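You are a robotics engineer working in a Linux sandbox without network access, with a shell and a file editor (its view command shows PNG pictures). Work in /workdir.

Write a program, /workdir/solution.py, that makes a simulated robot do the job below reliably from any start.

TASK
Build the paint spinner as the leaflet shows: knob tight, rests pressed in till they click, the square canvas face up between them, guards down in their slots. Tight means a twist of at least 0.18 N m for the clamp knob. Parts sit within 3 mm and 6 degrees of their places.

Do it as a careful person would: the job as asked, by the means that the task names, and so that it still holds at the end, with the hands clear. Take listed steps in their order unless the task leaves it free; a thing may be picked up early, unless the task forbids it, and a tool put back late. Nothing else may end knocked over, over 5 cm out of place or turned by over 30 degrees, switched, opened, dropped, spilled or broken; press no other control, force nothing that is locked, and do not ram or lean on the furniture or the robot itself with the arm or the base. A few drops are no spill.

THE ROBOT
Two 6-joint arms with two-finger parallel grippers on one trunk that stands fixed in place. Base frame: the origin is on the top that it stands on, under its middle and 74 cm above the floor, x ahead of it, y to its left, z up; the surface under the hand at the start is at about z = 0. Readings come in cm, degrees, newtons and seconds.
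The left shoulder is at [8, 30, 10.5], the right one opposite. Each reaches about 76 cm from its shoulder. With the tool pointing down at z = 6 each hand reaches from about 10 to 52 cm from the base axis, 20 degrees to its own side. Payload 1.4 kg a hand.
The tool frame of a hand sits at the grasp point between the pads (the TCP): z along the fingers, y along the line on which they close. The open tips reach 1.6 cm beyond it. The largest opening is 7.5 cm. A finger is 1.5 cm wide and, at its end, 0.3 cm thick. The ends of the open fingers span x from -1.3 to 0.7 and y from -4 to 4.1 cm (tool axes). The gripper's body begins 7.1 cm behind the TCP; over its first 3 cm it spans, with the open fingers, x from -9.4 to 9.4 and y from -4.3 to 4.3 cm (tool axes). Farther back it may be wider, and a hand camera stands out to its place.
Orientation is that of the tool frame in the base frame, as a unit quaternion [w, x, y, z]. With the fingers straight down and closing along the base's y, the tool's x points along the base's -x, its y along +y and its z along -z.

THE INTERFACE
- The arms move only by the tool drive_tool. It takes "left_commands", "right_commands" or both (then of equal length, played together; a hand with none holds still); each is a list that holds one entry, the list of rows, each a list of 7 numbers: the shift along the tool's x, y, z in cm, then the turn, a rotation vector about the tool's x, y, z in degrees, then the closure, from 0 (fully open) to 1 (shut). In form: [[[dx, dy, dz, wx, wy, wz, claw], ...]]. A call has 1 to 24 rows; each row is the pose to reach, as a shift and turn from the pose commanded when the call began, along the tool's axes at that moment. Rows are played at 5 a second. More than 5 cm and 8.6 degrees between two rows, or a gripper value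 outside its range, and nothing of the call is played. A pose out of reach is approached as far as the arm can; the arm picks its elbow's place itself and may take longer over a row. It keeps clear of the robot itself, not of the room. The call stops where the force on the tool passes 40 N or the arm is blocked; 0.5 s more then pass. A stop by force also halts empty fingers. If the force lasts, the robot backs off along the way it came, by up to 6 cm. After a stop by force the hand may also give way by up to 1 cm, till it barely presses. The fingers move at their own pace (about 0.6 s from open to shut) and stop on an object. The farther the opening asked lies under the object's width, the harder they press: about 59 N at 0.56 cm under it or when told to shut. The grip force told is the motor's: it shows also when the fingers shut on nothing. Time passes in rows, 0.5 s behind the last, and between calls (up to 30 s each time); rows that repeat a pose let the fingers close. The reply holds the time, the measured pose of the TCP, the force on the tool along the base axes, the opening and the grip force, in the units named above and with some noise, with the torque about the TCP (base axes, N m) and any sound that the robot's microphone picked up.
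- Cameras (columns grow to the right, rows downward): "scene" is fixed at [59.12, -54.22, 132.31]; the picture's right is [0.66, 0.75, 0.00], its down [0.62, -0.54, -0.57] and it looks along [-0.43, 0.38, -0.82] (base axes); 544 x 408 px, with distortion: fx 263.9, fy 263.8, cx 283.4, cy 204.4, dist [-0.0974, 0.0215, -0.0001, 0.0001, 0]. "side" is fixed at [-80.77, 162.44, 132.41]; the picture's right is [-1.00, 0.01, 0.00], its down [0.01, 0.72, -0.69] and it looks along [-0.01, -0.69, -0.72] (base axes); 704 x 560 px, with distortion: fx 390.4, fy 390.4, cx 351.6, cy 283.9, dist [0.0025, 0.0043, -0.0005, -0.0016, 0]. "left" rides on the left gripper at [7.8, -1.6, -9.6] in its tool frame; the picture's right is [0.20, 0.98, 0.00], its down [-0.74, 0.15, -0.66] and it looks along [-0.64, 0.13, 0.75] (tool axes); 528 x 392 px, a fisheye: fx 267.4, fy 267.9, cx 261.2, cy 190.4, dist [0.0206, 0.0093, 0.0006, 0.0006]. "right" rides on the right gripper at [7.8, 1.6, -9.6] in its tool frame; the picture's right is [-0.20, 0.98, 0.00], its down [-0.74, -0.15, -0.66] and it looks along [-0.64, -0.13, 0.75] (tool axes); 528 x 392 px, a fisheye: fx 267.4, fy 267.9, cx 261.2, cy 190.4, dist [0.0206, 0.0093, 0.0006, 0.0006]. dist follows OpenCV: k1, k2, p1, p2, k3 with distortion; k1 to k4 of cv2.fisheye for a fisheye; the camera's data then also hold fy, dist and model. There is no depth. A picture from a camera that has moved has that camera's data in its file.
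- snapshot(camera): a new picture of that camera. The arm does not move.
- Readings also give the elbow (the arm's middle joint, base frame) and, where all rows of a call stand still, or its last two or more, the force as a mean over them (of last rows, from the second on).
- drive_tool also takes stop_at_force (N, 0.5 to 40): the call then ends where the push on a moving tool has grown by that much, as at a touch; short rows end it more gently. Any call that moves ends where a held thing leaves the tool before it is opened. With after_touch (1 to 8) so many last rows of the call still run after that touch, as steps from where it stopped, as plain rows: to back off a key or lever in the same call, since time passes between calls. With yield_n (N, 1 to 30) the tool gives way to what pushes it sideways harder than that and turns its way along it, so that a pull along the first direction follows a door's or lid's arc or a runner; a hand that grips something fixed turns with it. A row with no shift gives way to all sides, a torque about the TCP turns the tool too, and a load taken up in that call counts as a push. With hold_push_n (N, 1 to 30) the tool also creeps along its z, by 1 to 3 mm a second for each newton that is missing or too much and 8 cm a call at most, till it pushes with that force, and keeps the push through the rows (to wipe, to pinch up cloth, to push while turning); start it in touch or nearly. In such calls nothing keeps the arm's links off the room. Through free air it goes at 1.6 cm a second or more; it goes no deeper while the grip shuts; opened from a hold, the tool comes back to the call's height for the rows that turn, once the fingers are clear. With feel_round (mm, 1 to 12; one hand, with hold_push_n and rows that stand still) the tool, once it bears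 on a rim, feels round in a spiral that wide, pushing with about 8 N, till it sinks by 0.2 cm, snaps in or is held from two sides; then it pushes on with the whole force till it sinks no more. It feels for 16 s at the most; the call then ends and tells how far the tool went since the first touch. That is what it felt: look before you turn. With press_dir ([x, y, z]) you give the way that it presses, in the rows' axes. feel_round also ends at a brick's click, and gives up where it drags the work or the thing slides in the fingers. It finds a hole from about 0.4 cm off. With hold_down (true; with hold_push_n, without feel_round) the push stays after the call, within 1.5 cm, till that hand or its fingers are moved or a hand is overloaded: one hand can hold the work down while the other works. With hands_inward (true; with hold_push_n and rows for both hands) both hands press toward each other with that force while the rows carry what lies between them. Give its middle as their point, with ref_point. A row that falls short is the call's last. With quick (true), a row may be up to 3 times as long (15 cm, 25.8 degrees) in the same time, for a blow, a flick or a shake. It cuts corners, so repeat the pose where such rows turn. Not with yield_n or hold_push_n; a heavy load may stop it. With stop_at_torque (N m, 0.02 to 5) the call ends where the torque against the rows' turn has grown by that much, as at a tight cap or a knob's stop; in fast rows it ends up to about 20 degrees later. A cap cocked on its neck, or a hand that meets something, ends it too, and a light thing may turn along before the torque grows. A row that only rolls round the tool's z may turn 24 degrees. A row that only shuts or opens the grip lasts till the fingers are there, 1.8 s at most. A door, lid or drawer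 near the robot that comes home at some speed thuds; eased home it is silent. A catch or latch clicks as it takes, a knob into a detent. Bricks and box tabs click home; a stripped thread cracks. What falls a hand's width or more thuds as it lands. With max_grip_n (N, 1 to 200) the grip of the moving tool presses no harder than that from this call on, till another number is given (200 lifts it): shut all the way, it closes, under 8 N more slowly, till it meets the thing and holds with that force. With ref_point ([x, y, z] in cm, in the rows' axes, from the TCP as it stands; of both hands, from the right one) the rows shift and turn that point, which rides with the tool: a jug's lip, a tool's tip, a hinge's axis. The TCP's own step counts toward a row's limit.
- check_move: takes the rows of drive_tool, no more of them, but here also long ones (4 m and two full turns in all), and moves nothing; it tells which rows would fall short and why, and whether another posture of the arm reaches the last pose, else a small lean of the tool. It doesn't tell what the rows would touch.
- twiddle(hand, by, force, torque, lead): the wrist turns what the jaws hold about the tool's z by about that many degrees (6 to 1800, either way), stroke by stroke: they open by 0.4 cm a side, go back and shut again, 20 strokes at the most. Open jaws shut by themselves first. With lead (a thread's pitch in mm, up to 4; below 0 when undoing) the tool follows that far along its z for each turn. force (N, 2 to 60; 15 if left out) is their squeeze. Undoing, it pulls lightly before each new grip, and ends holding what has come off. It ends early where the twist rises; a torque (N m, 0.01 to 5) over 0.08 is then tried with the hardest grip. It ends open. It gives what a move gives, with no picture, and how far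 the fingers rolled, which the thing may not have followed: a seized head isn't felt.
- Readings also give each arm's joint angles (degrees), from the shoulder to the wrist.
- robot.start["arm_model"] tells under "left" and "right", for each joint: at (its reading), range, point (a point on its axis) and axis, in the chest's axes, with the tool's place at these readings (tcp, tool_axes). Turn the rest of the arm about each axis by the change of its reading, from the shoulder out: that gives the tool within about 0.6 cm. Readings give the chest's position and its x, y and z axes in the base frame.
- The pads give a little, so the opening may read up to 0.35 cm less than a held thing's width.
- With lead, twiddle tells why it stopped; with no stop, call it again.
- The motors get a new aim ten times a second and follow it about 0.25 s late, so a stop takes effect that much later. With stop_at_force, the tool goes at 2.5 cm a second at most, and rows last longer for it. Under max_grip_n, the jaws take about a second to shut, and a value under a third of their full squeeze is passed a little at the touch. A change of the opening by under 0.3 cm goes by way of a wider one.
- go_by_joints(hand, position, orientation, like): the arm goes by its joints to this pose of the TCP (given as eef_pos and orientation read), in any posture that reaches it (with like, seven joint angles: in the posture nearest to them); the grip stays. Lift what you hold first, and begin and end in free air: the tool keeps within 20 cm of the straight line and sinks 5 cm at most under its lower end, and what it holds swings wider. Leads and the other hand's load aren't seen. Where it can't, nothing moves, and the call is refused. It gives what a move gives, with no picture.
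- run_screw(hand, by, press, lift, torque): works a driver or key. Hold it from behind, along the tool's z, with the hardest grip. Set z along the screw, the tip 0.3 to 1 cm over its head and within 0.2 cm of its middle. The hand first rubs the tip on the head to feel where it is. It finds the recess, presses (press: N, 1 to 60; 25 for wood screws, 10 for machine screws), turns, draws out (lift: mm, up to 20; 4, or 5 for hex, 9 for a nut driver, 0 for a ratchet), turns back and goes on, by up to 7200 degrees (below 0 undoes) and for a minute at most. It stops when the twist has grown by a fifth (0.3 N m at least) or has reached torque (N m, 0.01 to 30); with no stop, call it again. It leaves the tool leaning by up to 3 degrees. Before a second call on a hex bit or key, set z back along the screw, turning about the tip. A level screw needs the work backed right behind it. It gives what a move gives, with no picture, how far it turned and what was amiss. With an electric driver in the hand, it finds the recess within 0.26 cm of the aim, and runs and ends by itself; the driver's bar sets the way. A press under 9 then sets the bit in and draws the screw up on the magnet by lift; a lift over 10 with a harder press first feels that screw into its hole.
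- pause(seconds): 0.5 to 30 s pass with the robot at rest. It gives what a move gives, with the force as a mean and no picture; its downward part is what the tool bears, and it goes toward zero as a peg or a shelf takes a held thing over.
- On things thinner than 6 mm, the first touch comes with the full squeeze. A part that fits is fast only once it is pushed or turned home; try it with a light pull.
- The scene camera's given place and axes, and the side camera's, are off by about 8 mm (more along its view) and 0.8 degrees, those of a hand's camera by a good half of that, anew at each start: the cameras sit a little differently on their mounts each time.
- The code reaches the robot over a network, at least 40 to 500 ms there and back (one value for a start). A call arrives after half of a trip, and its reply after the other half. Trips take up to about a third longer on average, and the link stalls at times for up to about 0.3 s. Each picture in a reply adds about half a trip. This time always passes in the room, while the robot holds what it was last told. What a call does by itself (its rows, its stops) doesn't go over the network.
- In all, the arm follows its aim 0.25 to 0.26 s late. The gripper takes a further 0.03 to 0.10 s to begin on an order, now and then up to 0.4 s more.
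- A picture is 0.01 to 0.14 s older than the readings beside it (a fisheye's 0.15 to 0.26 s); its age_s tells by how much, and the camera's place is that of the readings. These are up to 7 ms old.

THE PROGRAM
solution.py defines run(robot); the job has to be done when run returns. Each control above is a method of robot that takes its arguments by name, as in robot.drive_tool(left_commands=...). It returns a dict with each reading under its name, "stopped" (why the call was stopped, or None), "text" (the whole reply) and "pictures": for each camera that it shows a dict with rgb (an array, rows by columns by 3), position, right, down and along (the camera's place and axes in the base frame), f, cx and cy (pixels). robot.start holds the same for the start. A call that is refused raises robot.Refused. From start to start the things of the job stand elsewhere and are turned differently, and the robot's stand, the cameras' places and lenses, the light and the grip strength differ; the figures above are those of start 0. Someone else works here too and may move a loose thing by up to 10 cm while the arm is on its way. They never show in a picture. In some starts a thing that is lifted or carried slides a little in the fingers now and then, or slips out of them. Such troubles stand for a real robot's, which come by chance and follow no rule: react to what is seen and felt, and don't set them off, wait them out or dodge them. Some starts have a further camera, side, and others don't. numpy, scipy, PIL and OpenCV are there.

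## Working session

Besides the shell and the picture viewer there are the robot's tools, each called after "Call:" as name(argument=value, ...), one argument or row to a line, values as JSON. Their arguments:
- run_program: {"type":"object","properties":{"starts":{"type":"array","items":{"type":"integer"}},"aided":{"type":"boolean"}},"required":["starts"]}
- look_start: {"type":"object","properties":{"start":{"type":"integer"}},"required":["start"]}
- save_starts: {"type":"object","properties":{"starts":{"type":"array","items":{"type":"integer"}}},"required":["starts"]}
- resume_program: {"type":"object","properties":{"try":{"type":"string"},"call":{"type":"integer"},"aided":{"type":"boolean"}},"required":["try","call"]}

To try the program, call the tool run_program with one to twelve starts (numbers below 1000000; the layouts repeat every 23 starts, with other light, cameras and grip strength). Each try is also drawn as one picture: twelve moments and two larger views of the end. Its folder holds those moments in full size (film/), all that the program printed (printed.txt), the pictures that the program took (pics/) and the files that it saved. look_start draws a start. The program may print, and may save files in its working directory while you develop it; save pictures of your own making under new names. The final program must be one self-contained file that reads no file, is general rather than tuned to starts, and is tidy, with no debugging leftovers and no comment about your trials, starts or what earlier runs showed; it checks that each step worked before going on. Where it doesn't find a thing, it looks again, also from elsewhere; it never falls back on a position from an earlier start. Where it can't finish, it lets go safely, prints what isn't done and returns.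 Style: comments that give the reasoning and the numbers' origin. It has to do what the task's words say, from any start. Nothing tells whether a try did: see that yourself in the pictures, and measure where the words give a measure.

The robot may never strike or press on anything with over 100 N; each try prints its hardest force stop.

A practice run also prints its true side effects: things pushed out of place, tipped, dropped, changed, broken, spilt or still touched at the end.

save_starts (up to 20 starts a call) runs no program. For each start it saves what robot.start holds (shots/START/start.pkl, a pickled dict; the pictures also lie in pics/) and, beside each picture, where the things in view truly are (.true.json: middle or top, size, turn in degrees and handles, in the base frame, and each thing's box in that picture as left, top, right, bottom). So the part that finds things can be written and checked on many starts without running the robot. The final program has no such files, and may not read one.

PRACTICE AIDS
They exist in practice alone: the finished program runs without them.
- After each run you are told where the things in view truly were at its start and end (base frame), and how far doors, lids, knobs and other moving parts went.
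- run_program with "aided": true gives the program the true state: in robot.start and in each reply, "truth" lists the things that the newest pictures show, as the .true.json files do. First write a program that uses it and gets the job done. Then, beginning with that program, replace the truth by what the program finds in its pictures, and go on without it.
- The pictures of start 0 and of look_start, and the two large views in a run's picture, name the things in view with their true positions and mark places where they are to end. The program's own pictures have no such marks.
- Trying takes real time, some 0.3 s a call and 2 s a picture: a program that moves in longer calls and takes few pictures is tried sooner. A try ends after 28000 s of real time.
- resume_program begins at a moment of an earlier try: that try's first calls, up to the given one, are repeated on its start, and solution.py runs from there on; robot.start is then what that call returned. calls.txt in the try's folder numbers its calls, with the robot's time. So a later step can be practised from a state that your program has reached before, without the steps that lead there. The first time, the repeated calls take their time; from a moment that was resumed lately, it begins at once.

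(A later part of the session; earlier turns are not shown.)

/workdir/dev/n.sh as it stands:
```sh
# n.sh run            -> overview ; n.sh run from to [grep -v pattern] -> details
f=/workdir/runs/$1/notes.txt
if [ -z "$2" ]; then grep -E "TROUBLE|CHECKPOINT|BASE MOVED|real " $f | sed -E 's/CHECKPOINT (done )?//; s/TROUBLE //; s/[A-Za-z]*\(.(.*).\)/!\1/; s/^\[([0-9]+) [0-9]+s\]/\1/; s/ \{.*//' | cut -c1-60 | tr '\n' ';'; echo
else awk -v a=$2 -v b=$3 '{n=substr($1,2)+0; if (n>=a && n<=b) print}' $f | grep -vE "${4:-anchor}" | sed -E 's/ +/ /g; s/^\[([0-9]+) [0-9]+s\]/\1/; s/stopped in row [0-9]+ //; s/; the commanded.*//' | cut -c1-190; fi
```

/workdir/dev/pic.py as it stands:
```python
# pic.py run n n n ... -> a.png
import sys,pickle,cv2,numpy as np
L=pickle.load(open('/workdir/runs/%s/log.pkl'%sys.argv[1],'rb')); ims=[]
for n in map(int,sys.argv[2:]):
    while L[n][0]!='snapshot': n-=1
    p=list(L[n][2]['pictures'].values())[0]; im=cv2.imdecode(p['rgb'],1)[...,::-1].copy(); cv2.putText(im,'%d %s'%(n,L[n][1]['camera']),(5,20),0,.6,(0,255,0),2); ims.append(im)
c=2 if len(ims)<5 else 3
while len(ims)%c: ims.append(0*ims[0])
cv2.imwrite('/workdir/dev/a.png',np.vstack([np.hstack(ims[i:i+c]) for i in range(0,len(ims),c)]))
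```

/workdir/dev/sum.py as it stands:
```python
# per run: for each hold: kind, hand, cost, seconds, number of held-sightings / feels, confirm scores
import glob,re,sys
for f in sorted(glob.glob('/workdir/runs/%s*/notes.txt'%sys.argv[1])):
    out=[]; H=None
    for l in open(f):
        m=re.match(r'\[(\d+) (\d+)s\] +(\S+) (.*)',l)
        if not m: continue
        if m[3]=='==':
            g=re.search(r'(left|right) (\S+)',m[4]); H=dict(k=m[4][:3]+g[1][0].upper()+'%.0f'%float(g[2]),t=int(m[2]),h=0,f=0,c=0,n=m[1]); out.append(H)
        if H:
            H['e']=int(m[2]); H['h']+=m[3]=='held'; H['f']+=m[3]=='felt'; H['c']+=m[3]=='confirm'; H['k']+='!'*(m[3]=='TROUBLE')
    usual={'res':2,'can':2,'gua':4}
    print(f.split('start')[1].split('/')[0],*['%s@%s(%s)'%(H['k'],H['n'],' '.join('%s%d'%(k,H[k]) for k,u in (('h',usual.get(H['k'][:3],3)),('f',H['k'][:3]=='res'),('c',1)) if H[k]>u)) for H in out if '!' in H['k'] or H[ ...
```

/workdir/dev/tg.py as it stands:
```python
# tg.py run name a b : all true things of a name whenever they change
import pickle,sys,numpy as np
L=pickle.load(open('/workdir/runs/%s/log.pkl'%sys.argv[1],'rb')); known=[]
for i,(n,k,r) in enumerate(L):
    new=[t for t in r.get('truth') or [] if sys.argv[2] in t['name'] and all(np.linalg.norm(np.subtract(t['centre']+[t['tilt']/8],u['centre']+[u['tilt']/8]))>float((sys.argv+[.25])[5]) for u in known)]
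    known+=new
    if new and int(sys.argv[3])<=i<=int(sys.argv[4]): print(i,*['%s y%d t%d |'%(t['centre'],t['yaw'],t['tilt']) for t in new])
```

```bash
cd /workdir/dev; sh n.sh 032_start205; python3 sum.py 032 | cut -c1-220; python3 tg.py 032_start205 splash 0 900 0.4 | cut -c1-140 | tail -25;  python3 tg.py 032_start205 "guard stand" 0 900 0.2
```

```text
85 survey;113 lower bearing;138 spacer;177 upper bearing;206 hub;216 !stopped in row 7 (left hand): the held thing left the t;284 black arm;312 orange arm;396 knob;450 rest 1;496 rest 2;546 rest 3;596 rest 4;639 canvas;681 guard 1;695 !a straight move leaves the left arm's reach ;761 guard 2;769 !the fingers shut to 1.18 cm on the guard ;836 guard 3;843 !no hand can bring a guard to a free slot ;843 !no hand can bring a guard to a free slot ;843 !no hand can bring a guard to a free slot ;843 !no hand can bring a guard to a free slot ;843 real 2549 cpu 212;
189 beaR0@91(f1) beaR0@147(f1) blaL6!@218() oraR2@265(h4 f1) knoR1@304(f1) resR2@536(h3 f2) guaL4!@724()
190 beaR0!@85() blaR1@219(h7 f1) oraR1@263(h12 f3) knoR0@323(f1) guaL0@618(h6) guaL0@664(h12) guaR2@750(c2) guaL3@791(c2)
192 beaR0@88(f1) beaR1@158(h4 c3) oraR0@308(h4 f1) guaR4@772(h6 c2)
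196 beaR2!@164() beaR6@236(h4) knoR0@406(f1 c2) guaL5@863(c2)
197 beaR0!@97() spaR5!@160() spaR0!@192() beaR0!@279() knoR0@437(f1 c2) resR0!@542() guaR1@825(c2)
199 blaR1@230(h7 f1) oraR0@276(h8 f2) knoR0@323(f1) guaL1@651(h6) guaR4@694(h6 c2) guaL4!@748() guaL6@776(c2)
201 beaR2!@85() spaR0!@146() oraR0@303(h4 f1) knoR0@353(f1) guaR1@766(c2)
202 blaR0@229(h4 f1) oraR0@262(h4 f1 c3) resR0@538(h3 f2) guaR1@670(c2) guaL1@711(h8) guaR1@772(c2)
204 oraR0@256(h7 f1) knoR0@305(h15 f5 c2) resR0@499(h3 f2) guaR2@724(c2)
205 beaR0@85(f1) spaR0@113(f1) beaR0@146(c2) blaL6!@206() knoR0@312(f1) guaR0@639(c2) guaL1!@681() guaL1@705(h8) guaL5!@761() guaR1!!!!@798(c2)
206 spaR0@128(f1) knoR1@335(f1) resR1@442(h4 f3)
214 knoR0@268(h6 f2 c2) guaL1@611(h8)
718 [27.9, -19.1, 14.8] y-89 t0 |
722 [28.0, -18.9, 14.4] y-89 t1 |
723 [27.9, -18.8, 13.8] y-88 t1 |
724 [27.8, -19.3, 13.4] y-89 t2 |
725 [27.7, -18.9, 16.2] y-89 t2 |
728 [27.7, -19.2, 14.3] y-89 t1 |
733 [28.1, -19.5, 14.7] y-89 t1 |
736 [27.8, -19.4, 13.2] y-89 t5 |
737 [27.9, -19.6, 12.8] y-89 t5 |
738 [27.7, -18.8, 15.8] y-89 t7 |
743 [28.3, -19.1, 14.7] y-89 t1 |
749 [28.0, -19.4, 12.6] y-89 t1 |
752 [28.0, -19.3, 10.6] y-89 t1 |
755 [28.0, -19.2, 8.0] y-89 t0 |
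769 [39.1, 8.4, 7.1] y2 t29 |
771 [37.9, 4.5, 7.5] y2 t3 |
802 [38.8, 8.9, 7.0] y1 t23 |
805 [38.0, 4.5, 13.9] y2 t2 |
806 [39.1, -7.2, 16.2] y1 t1 |
811 [39.8, -7.3, 15.0] y1 t0 |
815 [39.6, -7.4, 14.5] y0 t0 |
817 [39.7, -7.4, 13.7] y0 t1 |
819 [39.7, -7.5, 12.6] y1 t0 |
822 [39.7, -7.4, 11.1] y0 t0 |
825 [39.7, -7.4, 7.9] y0 t0 |
98 [37.9, 6.9, 2.0] y-88 t0 |
```

```bash
cd /workdir/dev; sh n.sh 032_start205 681 716 'anchor|lag' | sed -E 's/ \| gua.*//' | cut -c1-150; sh n.sh 032_start205 761 843 'anchor|lag|held|slide' | sed -E 's/ \| gua.*//' | cut -c1-150;  python3 tg.py 032_start205 splash 680 718 0.2 | cut -c1-140; python3 pic.py 032_start205 765 768 780 801
```

```text
681 confirm guard 103 0.62 (-0.07 -11.73 1.32 t0.5 y-0.2)
681 CHECKPOINT done guard 1
681 guards (4, 5, 6, 3) (1, 2, 0, 3) 8
681 == guard 102 left 1.01 [ 0.67 0. -0.74] [-2. 0. 11.96] 2.6 (-11.80 0.00 1.30 t0.0 y-90.0)
684 sight guard 0.66 [ 0.02 0. -0.19]
687 sight guard 0.57 [ 0.18 0.1 -0.08]
688 gripped 0.34 [ 0.19 -0.11 0.03 -0.01 0.2 0.11]
695 held guard 0.39 [-0. -0.04 -0.2 -0.07 0.52 0.1 ] (-11.57 0.39 10.52 t1.0 y-89.4)
695 TROUBLE OutOfReach("a straight move leaves the left arm's reach") 
699 stopped: (left hand): the force on the tool changed by as much as was asked
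699 slide -0.25 (-0.49 28.35 3.45 t1.6 y0.7) F-2,3,-2 M0.04 w0.34
705 guards (4, 5, 3, 7) (0, 2, 3, 1) 8
705 == guard 100 left 0.94 [ 0.67 0. -0.74] [-2. 0. 11.96] 2.6 (-11.80 0.00 1.30 t0.0 y-90.0)
707 sight guard 0.7 [-0.08 0.41 -0.27]
710 sight guard 0.67 [ 0.15 0.01 -0.07]
711 gripped 0.34 [ 0.08 0.13 -0.09 0.15 0.3 -0.21]
761 confirm guard 100 0.57 (-11.71 0.28 1.44 t1.4 y-89.4)
761 CHECKPOINT done guard 2
761 guards (4, 3, 6, 2) (0, 3, 1, 2) 3
761 == guard 101 left 4.98 [ 0.98 0. -0.21] [-4.98 0. 11.27] 2.6 (11.80 0.00 1.30 t0.0 y-90.0)
765 sight guard 0.39 [-0.02 0.15 -0.07]
768 sight guard 0.52 [-0.15 -0.27 0.04]
769 TROUBLE Lost('the fingers shut to 1.18 cm on the guard') 
789 guard 0.08 0.92* 0.25 0.26 0.17
798 guard 0.06 0.15 0.87
798 measure guard 134 0.42 [0.32 0.06 0.02 0.18 0.24 0.05]
798 guards (3, 2, 6) (3, 2, 1) 1
798 == guard 134 right 0.76 [ 0.5 0. -0.87] [-2.03 0. 12.06] 2.6 (-0.00 11.80 1.30 t0.0 y-0.0)
801 sight guard 0.65 [-0.13 0.5 -0.01]
803 sight guard 0.68 [0.08 0.07 0.06]
804 gripped 0.36 [-0.01 -0. -0.18 0.72 -0.17 -0.47]
831 confirm guard 134 0.45 (0.06 12.03 1.47 t1.3 y-0.1)
836 confirm guard 134 0.62 (-0.13 11.82 1.34 t0.9 y-0.2)
836 CHECKPOINT done guard 3
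836 guard 0.90*
843 measure guard 141 0.19 [ 2.58 -0.56 0.06 -2.6 0.19 0.29]
843 guards (3, 2, 1, 7) (3, 2, 1, 7) 1
843 TROUBLE Trouble('no hand can bring a guard to a free slot') 
843 guards (3, 2, 1, 7) (3, 2, 1, 7) 1
843 TROUBLE Trouble('no hand can bring a guard to a free slot') 
843 guards (3, 2, 1, 7) (3, 2, 1, 7) 1
843 TROUBLE Trouble('no hand can bring a guard to a free slot') 
843 guards (3, 2, 1, 7) (3, 2, 1, 7) 1
843 TROUBLE Trouble('no hand can bring a guard to a free slot') 
843 Traceback (most recent call last):
843 real 2549 cpu 212 {'drive_tool': 1846, 'snapshot': 292}
689 [37.6, 9.0, 14.1] y1 t0 |
691 [35.2, -0.6, 28.0] y-26 t8 |
692 [28.0, -19.0, 17.3] y-88 t1 |
693 [28.0, -18.9, 17.1] y-88 t1 |
696 [39.0, 4.3, 43.4] y-30 t38 |
697 [37.6, 8.7, 14.1] y1 t0 |
698 [37.9, 9.0, 13.4] y1 t0 |
699 [38.3, 9.3, 10.6] y2 t1 |
701 [38.2, 9.4, 10.5] y2 t0 |
708 [39.2, 8.7, 7.0] y2 t26 |
712 [37.6, 13.0, 14.0] y1 t0 |
713 [24.4, -9.1, 40.8] y-51 t29 |
714 [43.7, -4.5, 49.5] y-109 t69 |
715 [27.6, -18.5, 15.9] y-89 t5 |
718 [27.9, -19.1, 14.8] y-89 t0 |
```

View /workdir/dev/a.png

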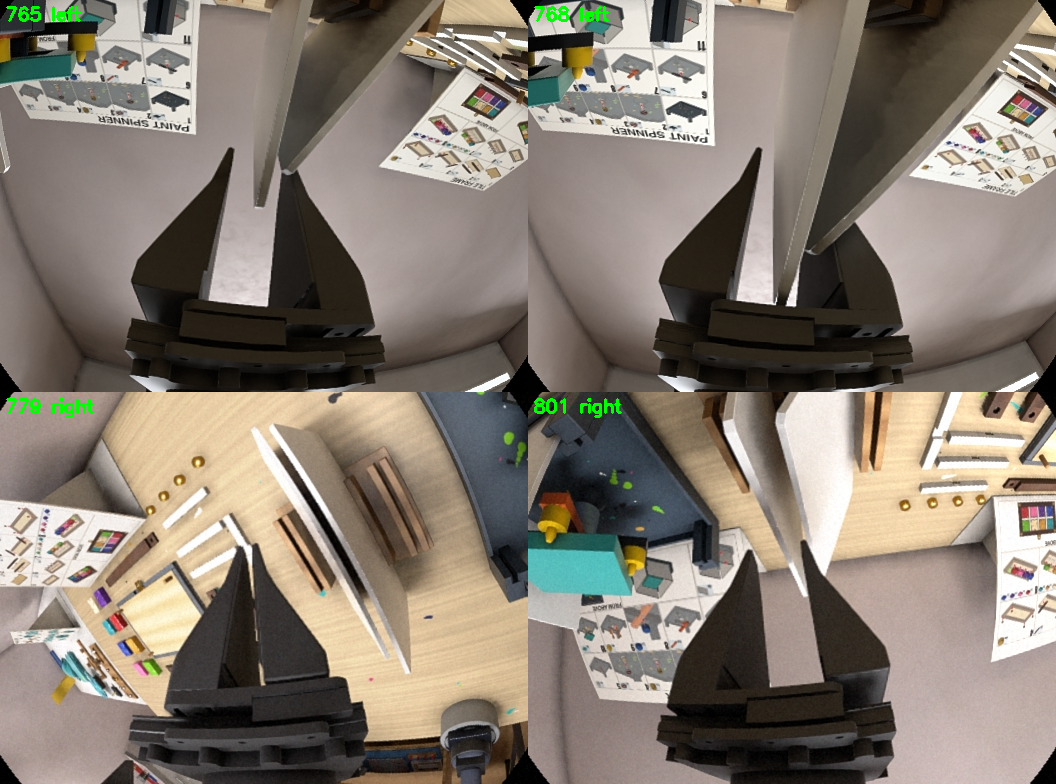

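```bash
cd /workdir; wc -l dev/src/*; cat dev/src/20_arm.py
```

```text
   235 dev/src/10_geom.py
   379 dev/src/20_arm.py
   276 dev/src/30_view.py
   323 dev/src/40_parts.py
   433 dev/src/50_bench.py
   531 dev/src/60_hands.py
   584 dev/src/70_build.py
  2761 total
# ------------------------------------------------------------------ an arm

# What is wrong with an arm's readings, as one vector: six joint offsets, a shift of each
# link (the first moves the whole arm) and the shift and turn of the camera on its mount.
# The spreads follow the task's figures: 2 to 6 degrees at the hand, 4 mm at the camera.
OFFSETS, LINK_ERRORS, MOUNT_ERROR = slice(0, 6), slice(6, 24), slice(24, 30)
ERROR_SPREAD = np.r_[0.4, 0.4, 0.6, 3, 2.5, 3, 0.9, 0.9, 0.25, [0.12] * 15, 0.45, 0.3, 0.45, [0.3] * 3]
# How far each joint trails its command by friction, in the direction that it last went.
FRICTION = np.array([0.1, 0.18, 0.15, 0.42, 0.45, 0.45])
# How far each joint gives way, in degrees to the N m, from its readings while the hand pushes.
GIVE = np.array([0.25, 0.26, 0.25, 2.1, 2.1, 2.1])
FULL_OPEN = 7.5
NO_LOAD = np.zeros((0, 4))
# The scene camera's mast stands on a round foot between the shoulders and leans back.
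MAST = [Solid(shift(5 * UP), [5.5, 5.5, 5], True),
        Solid.spanning([-3.5, -3.5, 0], [3.5, 3.5, 90], shift(5 * UP) @ turn(1, -18))]


def camera_mount(hand):
    """The hand camera in the tool frame, as the task gives it (right, down, along)."""
    s = SIDE[hand]
    pose = shift([7.82, -1.62 * s, -9.6])
    axes = [[0.2029 * s, -0.7388, -0.6427], [0.9792, 0.153 * s, 0.1332 * s], [0, -0.6564, 0.7544]]
    pose[:3, :3] = Rotation.from_matrix(axes).as_matrix()
    return pose


class Arm:
    """Moves one arm by true poses: its readings are corrected by `errors`."""

    def __init__(self, robot, hand, solids):
        self.robot, self.hand, self.solids = robot, hand, solids
        self.other, self.parked, self.coarse, self.caution = None, None, [None], 0.0
        self.errors = np.zeros(len(ERROR_SPREAD))
        self.colour_cast = np.zeros(2)
        self.foot = LINKS[0] * [1, 0, 0] + [0, SHOULDER_Y * SIDE[hand], 0]
        self.load = NO_LOAD
        self.is_busy = self.heard_click = False
        self.opening = FULL_OPEN
        self.take_readings(robot.start)
        self.read_mount = inverse(chain(hand, self.q)[-1]) @ pose_of_picture(robot.start["pictures"][hand])
        self.forget_command()

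    # Readings and model

    def take_readings(self, reply):
        self.reply = reply
        a, s = reply[self.hand + "_joint angles"], -SIDE[self.hand]
        rough = np.array([s * a[0], a[1], a[3], a[4], s * (a[5] - 90), s * a[6]])
        # The angles come rounded to 0.1 degree; the finer position makes up for that.
        tip = np.array(reply[self.hand + "_eef_pos"])
        self.q = solve(lambda q: np.r_[(q - rough) / 0.03, (chain(self.hand, q)[-1][:3, 3] - tip) / 0.01],
                       rough, 1)[0]
        self.width = reply[self.hand + "_grip_width"]
        self.force = np.array(reply.get(self.hand + "_mean force", reply[self.hand + "_wrist_force"]))
        self.torque = np.array(reply[self.hand + "_wrist_torque"])
        self.heard_click |= "snap" in reply["text"] or "click" in reply["text"]

    def frames(self, q, errors=None):
        e = self.errors if errors is None else errors
        return chain(self.hand, q + e[OFFSETS] + sag(q), e[LINK_ERRORS].reshape(6, 3))

    def tool(self, q=None):
        return self.frames(self.q if q is None else q)[-1]

    def mount(self, errors=None):
        return camera_mount(self.hand) @ twist((self.errors if errors is None else errors)[MOUNT_ERROR])

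    def joints_for(self, pose):
        """The readings at which the tool truly has this pose."""
        back = shift(-self.errors[LINK_ERRORS][:3])
        wanted = joints_of(self.hand, back @ pose)
        q = wanted - self.errors[OFFSETS] - sag(wanted)
        return q + wanted - joints_of(self.hand, back @ self.tool(q))

    @property
    def down(self):
        """Straight down, in the axes of the next call's rows."""
        return (-chain(self.hand, self.command)[-1][2, :3]).tolist()

    def jacobian(self, q, point=(0, 0, 0)):
        """How a point of the tool moves, in cm for a degree of each joint."""
        here = place(self.tool(q), np.array(point))
        return (place(self.tool(q + 0.01 * np.eye(6)), np.array(point)) - here).T / 0.01

    # Keeping clear

    def balls(self, q, opening=None, load=None, as_read=False):
        """Centres and radii of balls that cover upper arm and forearm (12), the fifth joint's motor,
        which stands out 10 cm in front of the wrist (2), then hand and load."""
        f = chain(self.hand, q) if as_read else self.frames(q)
        held = np.vstack([hand_balls(self.hand, max(self.width, self.opening) if opening is None else opening),
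                          self.load if load is None else load])
        upper = np.outer(np.linspace(0.2, 1, 5), LINKS[2])
        fore = np.c_[np.linspace(0, 24.5, 7), np.zeros(7), np.full(7, 6.0)]
        motor = np.array([[4, 0, -3.5], [7.3, 0, -7.4]])
        centres = np.concatenate([place(f[1], upper), place(f[2], fore), place(f[3], motor), place(f[6], held[:, :3])], -2)
        return centres, np.r_[4, 3.6, 3.6, 4.2, 5.5, 5.2, 4.6, 3.6, 3.4, 3.4, 3.8, 4.6, 4, 4.4, held[:, 3]]

    def trunk(self, q):
        """Foot, shoulder, its motor and upper arm as boxes, fitted to where the robot keeps clear of itself."""
        f = chain(self.hand, q)
        return [Solid(shift(self.foot), [1.65, 9.1, 4.3]), Solid(f[0] @ shift([-1.5, 0, -2.5]), [3.9, 2.2, 6.5]),
                Solid(f[1], [2.8, 2.7, 2.8]), Solid(f[1] @ shift(13 * UP), [2.4, 1.5, 15])]

    def leeway(self, q, opening, other_q):
        """How far the hand is from where the robot, going by its readings, refuses to come nearer to
        itself. Against the robot's own shapes the large balls are 1 cm too large."""
        centres, radii = self.balls(q, opening, NO_LOAD, as_read=True)
        centres, radii = centres[..., 11:, :], (radii - (radii > 1.4))[11:]
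        middle = centres.reshape(-1, 3).mean(0)
        extent = norm(centres - middle).max() + 10
        kept_off = [(solid, margin) for solids, margin in ((self.other.trunk(other_q), 2.7), (MAST, 1.8))
                    for solid in solids if solid.distance(middle) < extent] + [(solid, 2.2) for solid in self.trunk(q)]
        return np.min([(solid.distance(centres) - radii).min(-1) - margin for solid, margin in kept_off], 0) - self.caution

    def clearance(self, q, opening=None, load=None, ignore=(), other_q=None):
        """The least distance to the room, the parts and the robot, with the other arm at `other_q` or where it is.
        The ball at the shoulder never gets far enough to meet a part."""
        is_in_reach, q = room_in_joints(q) > 0.7, np.nan_to_num(q)
        other_q = self.other.q if other_q is None else other_q
        centres, radii = self.balls(q, opening, load)
        gaps = self.leeway(q, opening, other_q)
        middle = centres[..., 12:, :].reshape(-1, 3).mean(0)
        extent = (norm(centres - middle) + radii)[centres[..., 2] - radii < 20].max(initial=0)
        for name, solid in self.solids.items():
            is_near = solid.half.max() > 15 or solid.distance(middle) < extent + 5
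            if is_near and not name.startswith(tuple(ignore)):
                gaps = np.minimum(gaps, (solid.distance(centres) - radii)[..., 1:].min(-1))
        if "other arm" not in ignore:
            gaps = np.minimum(gaps, self.other.gap_to(centres, radii, other_q) - 0.8)
        # With the wrist over the shoulder's axis, the robot may swing the whole arm round.
        wrist = place(turn(2, -q[..., 0]), chain(self.hand, q)[5][..., None, :3, 3] - self.foot)
        return np.where(is_in_reach & (wrist[..., 0, 0] > 10), gaps, -99)

    def gap_to(self, centres, radii, q=None):
        """The distance from this arm, taken as fewer and larger balls, to the other arm's balls."""
        q = self.q if q is None else q
        if self.coarse[0] is not q:
            own, sizes = self.balls(q)
            kept = []
            for i in np.argsort(-sizes):
                if np.all(norm(own[i] - own[kept]) + sizes[i] > np.maximum(sizes[kept], 1.0) + 0.5):
                    kept.append(i)
            self.coarse = q, own[kept], np.maximum(sizes[kept], 1.0) + 0.5
        _, own, sizes = self.coarse
        gaps = cdist(centres.reshape(-1, 3), own) - sizes
        return (gaps.min(1).reshape(centres.shape[:-1]) - radii).min(-1)

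    def hides(self, eye, points):
        """Whether this arm is in the way between the other hand's camera and each point."""
        centres, radii = self.balls(self.q, self.width, NO_LOAD)
        offsets = centres - eye
        ahead, away = unit(points - eye) @ np.swapaxes(offsets, -1, -2), norm(offsets)[..., None, :]
        along = np.clip(ahead, 0, norm(points - eye)[..., None] - 0.3)
        return (away ** 2 - 2 * along * ahead + along ** 2 < (radii + 0.3) ** 2).any(-1) & (away.min(-1) > 3)

    def find_way(self, goal, opening, margin, attempts=70):
        """Corners of a free way in joint space, from two trees grown toward each other, or None.
        Close to either end the way may be as near to things as that end is."""
        ends = np.array([self.aim, goal])
        end_tips = self.tool(ends)[:, :3, 3]
        end_gaps = np.array([self.clearance(np.clip(self.aim, Q_MIN + 1, Q_MAX - 1)) - 0.4,
                             self.clearance(goal, opening) - 0.15])

        def free(a, b):
            q = np.clip(np.linspace(a, b, int(np.abs(b - a).max() / 2.5) + 3), Q_MIN + 1, Q_MAX - 1)
            away = norm(self.tool(q)[:, None, :3, 3] - end_tips)
            gaps = self.clearance(q)
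            if opening is not None:
                gaps = np.where(away[:, 0] < away[:, 1], gaps, self.clearance(q, opening))
            return np.all(gaps >= np.minimum(margin, (end_gaps + 0.2 * away).min(1)))

        rng = np.random.default_rng(attempts)
        trees = [[[ends[0]]], [[ends[1]]]]
        if free(*ends):
            return list(ends)
        for attempt in range(attempts):
            via = ends[0] + rng.uniform(-0.1, 1.1) * (ends[1] - ends[0])
            via += rng.normal([0, -8, -4, -10, 0, 0], np.array([5, 8, 8, 12, 10, 15]) * (1 + attempt % 100 / 20))
            if attempt % 4 == 3:
                via = ends[attempt // 4 % 2] + rng.normal([0, -2, -3, -2, 0, 0], 4)
            via = np.clip(via, Q_MIN + 2, Q_MAX - 2)
            found = []
            for tree in trees:
                nearest = min(tree, key=lambda branch: norm(branch[-1] - via))
                for branch in [tree[0]] + [nearest] * (nearest is not tree[0]):
                    if free(branch[-1], via):
                        tree.append(branch + [via])
                        found.append(branch)
                        break
            if len(found) == 2:
                return found[0] + [via] + found[1][::-1]
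        return None

    # Moving

    def send(self, commands, openings=None, **options):
        """Plays joint commands as rows. Returns whether a stop that `options` ask for ended them."""
        openings = np.broadcast_to(self.opening if openings is None else openings, len(commands))
        path = np.vstack([self.command, np.clip(commands, Q_MIN + 0.1, Q_MAX - 0.1)])
        counts = np.ceil(self.rows_needed(path, 4.7, 8.2) / (3 if "quick" in options else 1) + 1e-9).astype(int)
        commands = np.vstack([np.linspace(a, b, count + 1)[1:] for a, b, count in zip(path, path[1:], counts)])
        openings = np.repeat(openings, counts)
        # Twenty rows of 8 degrees stay under the half turn that a rotation vector can hold.
        for first in range(0, len(commands), 20):
            part = commands[first:first + 20]
            stopped = self.drive(**self.rows(part, openings[first:first + 20]), **options)
            if stopped:
                if "left the tool" in stopped:
                    raise Lost(stopped)
                if not options.keys() & {"stop_at_force", "stop_at_torque", "feel_round"}:
                    raise Trouble(stopped)
                return True
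            if "out of reach" in self.reply["text"]:
                self.forget_command()
                if "would meet" in self.reply["text"]:
                    self.back_off()
                    raise OutOfReach(f"the {self.hand} arm would meet the robot")
                # A command that only lies a little beyond a joint's stop does no harm.
                if np.abs(commands[-1] - self.q).max() > 6:
                    raise OutOfReach(f"the {self.hand} arm falls short of a pose")
        if "hold_push_n" in options:
            self.forget_command(-self.force)
        return False

    def drive(self, **arguments):
        """One call of drive_tool. Returns why it was stopped, which sets the commands of both arms to their readings."""
        reply = self.robot.drive_tool(**arguments)
        for arm in (self, self.other):
            arm.take_readings(reply)
            if reply["stopped"]:
                arm.forget_command()
        return reply["stopped"]

    def back_off(self):
        """At the limit that the robot keeps to itself it refuses most moves, so the hand steps right away from it."""
        q = self.joints_for(shift(unit(grid([-1, 0, 1], [-1, 0, 1], [0.3, 1]))) @ self.tool())
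        step = q[(self.leeway(np.nan_to_num(q), None, self.other.q) + 0.5 * self.clearance(q)).argmax()] - self.q
        self.drive(**self.rows(self.command + np.outer([1, 1], np.nan_to_num(step)), [self.opening] * 2))
        self.forget_command()

    def rows(self, commands, openings):
        """Joint commands as an argument for drive_tool. The last one becomes the present command."""
        poses = inverse(chain(self.hand, self.command)[-1]) @ chain(self.hand, commands)[-1]
        claws = np.clip(1 - np.array(openings) / FULL_OPEN, 0, 1)
        self.command, self.opening = commands[-1], float(openings[-1])
        return {self.hand + "_commands": [[[*untwist(pose).tolist(), float(claw)] for pose, claw in zip(poses, claws)]]}

    def rows_needed(self, path, step, angle):
        """For each leg of a path, how many rows of `step` cm and `angle` degrees it is long."""
        poses = chain(self.hand, path)[-1]
        moves = inverse(poses[:-1]) @ poses[1:]
        angles = np.degrees(Rotation.from_matrix(moves[:, :3, :3]).magnitude())
        return np.maximum(norm(moves[:, :3, 3]) / step, angles / angle)

    def forget_command(self, push=0 * UP):
        """Where the robot has changed the command by itself, it is known only from the readings and the hand's push."""
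        self.aim, self.last_way = self.q, np.zeros(6)
        self.command = self.q + self.pushing(push)

    def accept_position(self):
        """In free air only friction parts the command from the readings, so later moves can start from those."""
        self.aim, self.command = self.q, self.q + FRICTION * self.last_way

    def pushing(self, force):
        """What to add to the joints' commands for the fingertips to push with this force."""
        return GIVE * np.degrees(force @ self.jacobian(self.aim, UP)) / 100

    def follow(self, path, rest=0, openings=None, **options):
        """Goes through joint angles, leading each joint by its friction so that it keeps up."""
        if np.isnan(path).any():
            raise OutOfReach(f"a move leaves the {self.hand} arm's reach")
        commands = []
        for q in path:
            self.last_way = np.clip(self.last_way + (q - self.aim) / 0.08, -1, 1)
            self.aim = q
            commands.append(q + FRICTION * self.last_way)
        return self.send(np.array(commands + commands[-1:] * rest), openings, **options)

    def paced(self, path, step):
        """Rows along a finely sampled path, at most `step` cm or 7 degrees each, eased at both ends."""
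        rows = np.maximum(self.rows_needed(path, step, min(6.8, 4 * step)), np.abs(np.diff(path, axis=0)).max(1) / 10)
        done = np.r_[0, np.cumsum(rows + 1e-9)]
        pace = np.r_[0.35, 0.7, np.ones(max(0, int(np.ceil(done[-1] - 2)))), 0.65, 0.3]
        at = np.cumsum(pace) / pace.sum() * done[-1]
        return np.stack([np.interp(at, done, joint) for joint in path.T], -1)

    def travel(self, goal, opening=None, rest=0, then=(), requests=2):
        """Goes to joint angles by a free way. The other arm is asked to fold up if it is near
        them or near the postures to follow, or if no roomy way works at once."""
        if np.isnan(goal).any():
            raise OutOfReach(f"a pose is out of the {self.hand} arm's reach")
        if self.other.gap_to(*self.balls(np.array([goal, *then]))).min() < 3:
            self.other.park(requests - 1)
        for margin, attempts in ((2.5, 60), (2.5, 70), (1.2, 150), (0.4, 400)):
            self.accept_position()
            way = self.find_way(goal, opening, margin, attempts)
            try:
                if way:
                    return self.pass_along(way, opening, rest)
            except OutOfReach:
                self.caution += 0.4
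            self.other.park(requests - 1)
        raise OutOfReach(f"there is no free way for the {self.hand} arm")

    def pass_along(self, way, opening, rest):
        """Slower with a load, so that it keeps its seat. The fingers go to their new opening where they have most room."""
        rows = self.paced(np.vstack([np.linspace(a, b, 30) for a, b in zip(way, way[1:])]), 2.8 if len(self.load) else 4.0)
        if opening is not None:
            room = self.clearance(rows, tuple(np.linspace(self.width, opening, 5).round(1))).clip(max=2)
            room = ndimage.minimum_filter1d(room, 4, origin=-2)
            opening = np.where(np.arange(len(rows) + rest) < room.argmax(), self.opening, opening)
        self.follow(rows, rest, opening)
        self.accept_position()

    def park(self, requests=1):
        """Folds the arm up, unless it holds something."""
        if requests >= 0 and not self.is_busy and not len(self.load) and np.abs(self.aim - self.parked).max() > 3:
            self.travel(self.parked, requests=requests)

    def straight(self, pose, step=1.0, rest=0, opening=None, **options):
        """Takes the tool to a pose along a line."""
        start = self.tool(self.aim)
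        path = self.joints_for(np.array([between(start, pose, s) for s in np.linspace(0, 1, 13)]))
        if room_in_joints(path).min() < -3:
            raise OutOfReach(f"a straight move leaves the {self.hand} arm's reach")
        return self.follow(self.paced(path, step), rest, opening, **options)

    def settle(self, pose, point):
        """Brings a point of the tool over where it would be at `pose`, going by the readings.
        The three big joints stick and jump by a millimetre, so the wrist does the last 4 mm."""
        for _ in range(3):
            miss = place(pose, point) - place(self.tool(), point)
            if norm(miss[:2]) < 0.1 and abs(miss[2]) < 0.3:
                break
            jac, step = self.jacobian(self.q, point), np.zeros(6)
            if norm(miss[:2]) > 0.4 or abs(miss[2]) > 0.3:
                step[:3] = np.linalg.solve(jac[:, :3], miss)
            else:
                use = jac[:2, 3:5]
                step[3:5] = np.linalg.solve(use.T @ use + 0.004 * np.eye(2), use.T @ miss[:2])
                step[np.abs(step) * norm(jac[:2].T) < 0.03] = 0
            self.accept_position()
            self.follow(np.linspace(self.q, self.q + step, 4)[1:], 2)
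        self.accept_position()

    def ease(self):
        """Takes the push off the hand, so that it does not jump when the fingers open."""
        self.aim, self.last_way = self.q, np.zeros(6)
        self.follow([self.q], 1)

    def retreat(self, distance, rise=0.0):
        """Draws the hand back along its fingers, and upward, as far as reach and room allow."""
        shares = np.linspace(0, 1, 9)[:, None] * UP
        tools = shift(rise * shares) @ self.tool(self.aim) @ shift(-distance * shares)
        gaps = self.clearance(self.joints_for(tools), self.opening)
        gaps -= min(gaps[0], 0.3)
        last = np.flatnonzero((gaps >= 0) & (np.minimum.accumulate(gaps) > -0.6))[-1]
        if last:
            with contextlib.suppress(OutOfReach):
                self.straight(tools[last], 0.8, 2)
        self.accept_position()

    def grip(self, opening, force=200):
        self.send(np.array([self.command] * 2), opening, max_grip_n=force)
        return self.width

    def look(self):
        """A picture from this hand. It is 0.2 s old, about the age of the last readings, so its
        joint angles are taken as the mean of those and the ones that come with it."""
        picture = self.robot.snapshot(camera=self.hand)["pictures"][self.hand]
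        q = joints_of(self.hand, pose_of_picture(picture) @ inverse(self.read_mount))
        return self.view_of(picture, (q + self.q) / 2 if np.abs(q - self.q).max() < 0.5 else q)

    def view_of(self, picture, q):
        return View(picture, self, q)
```

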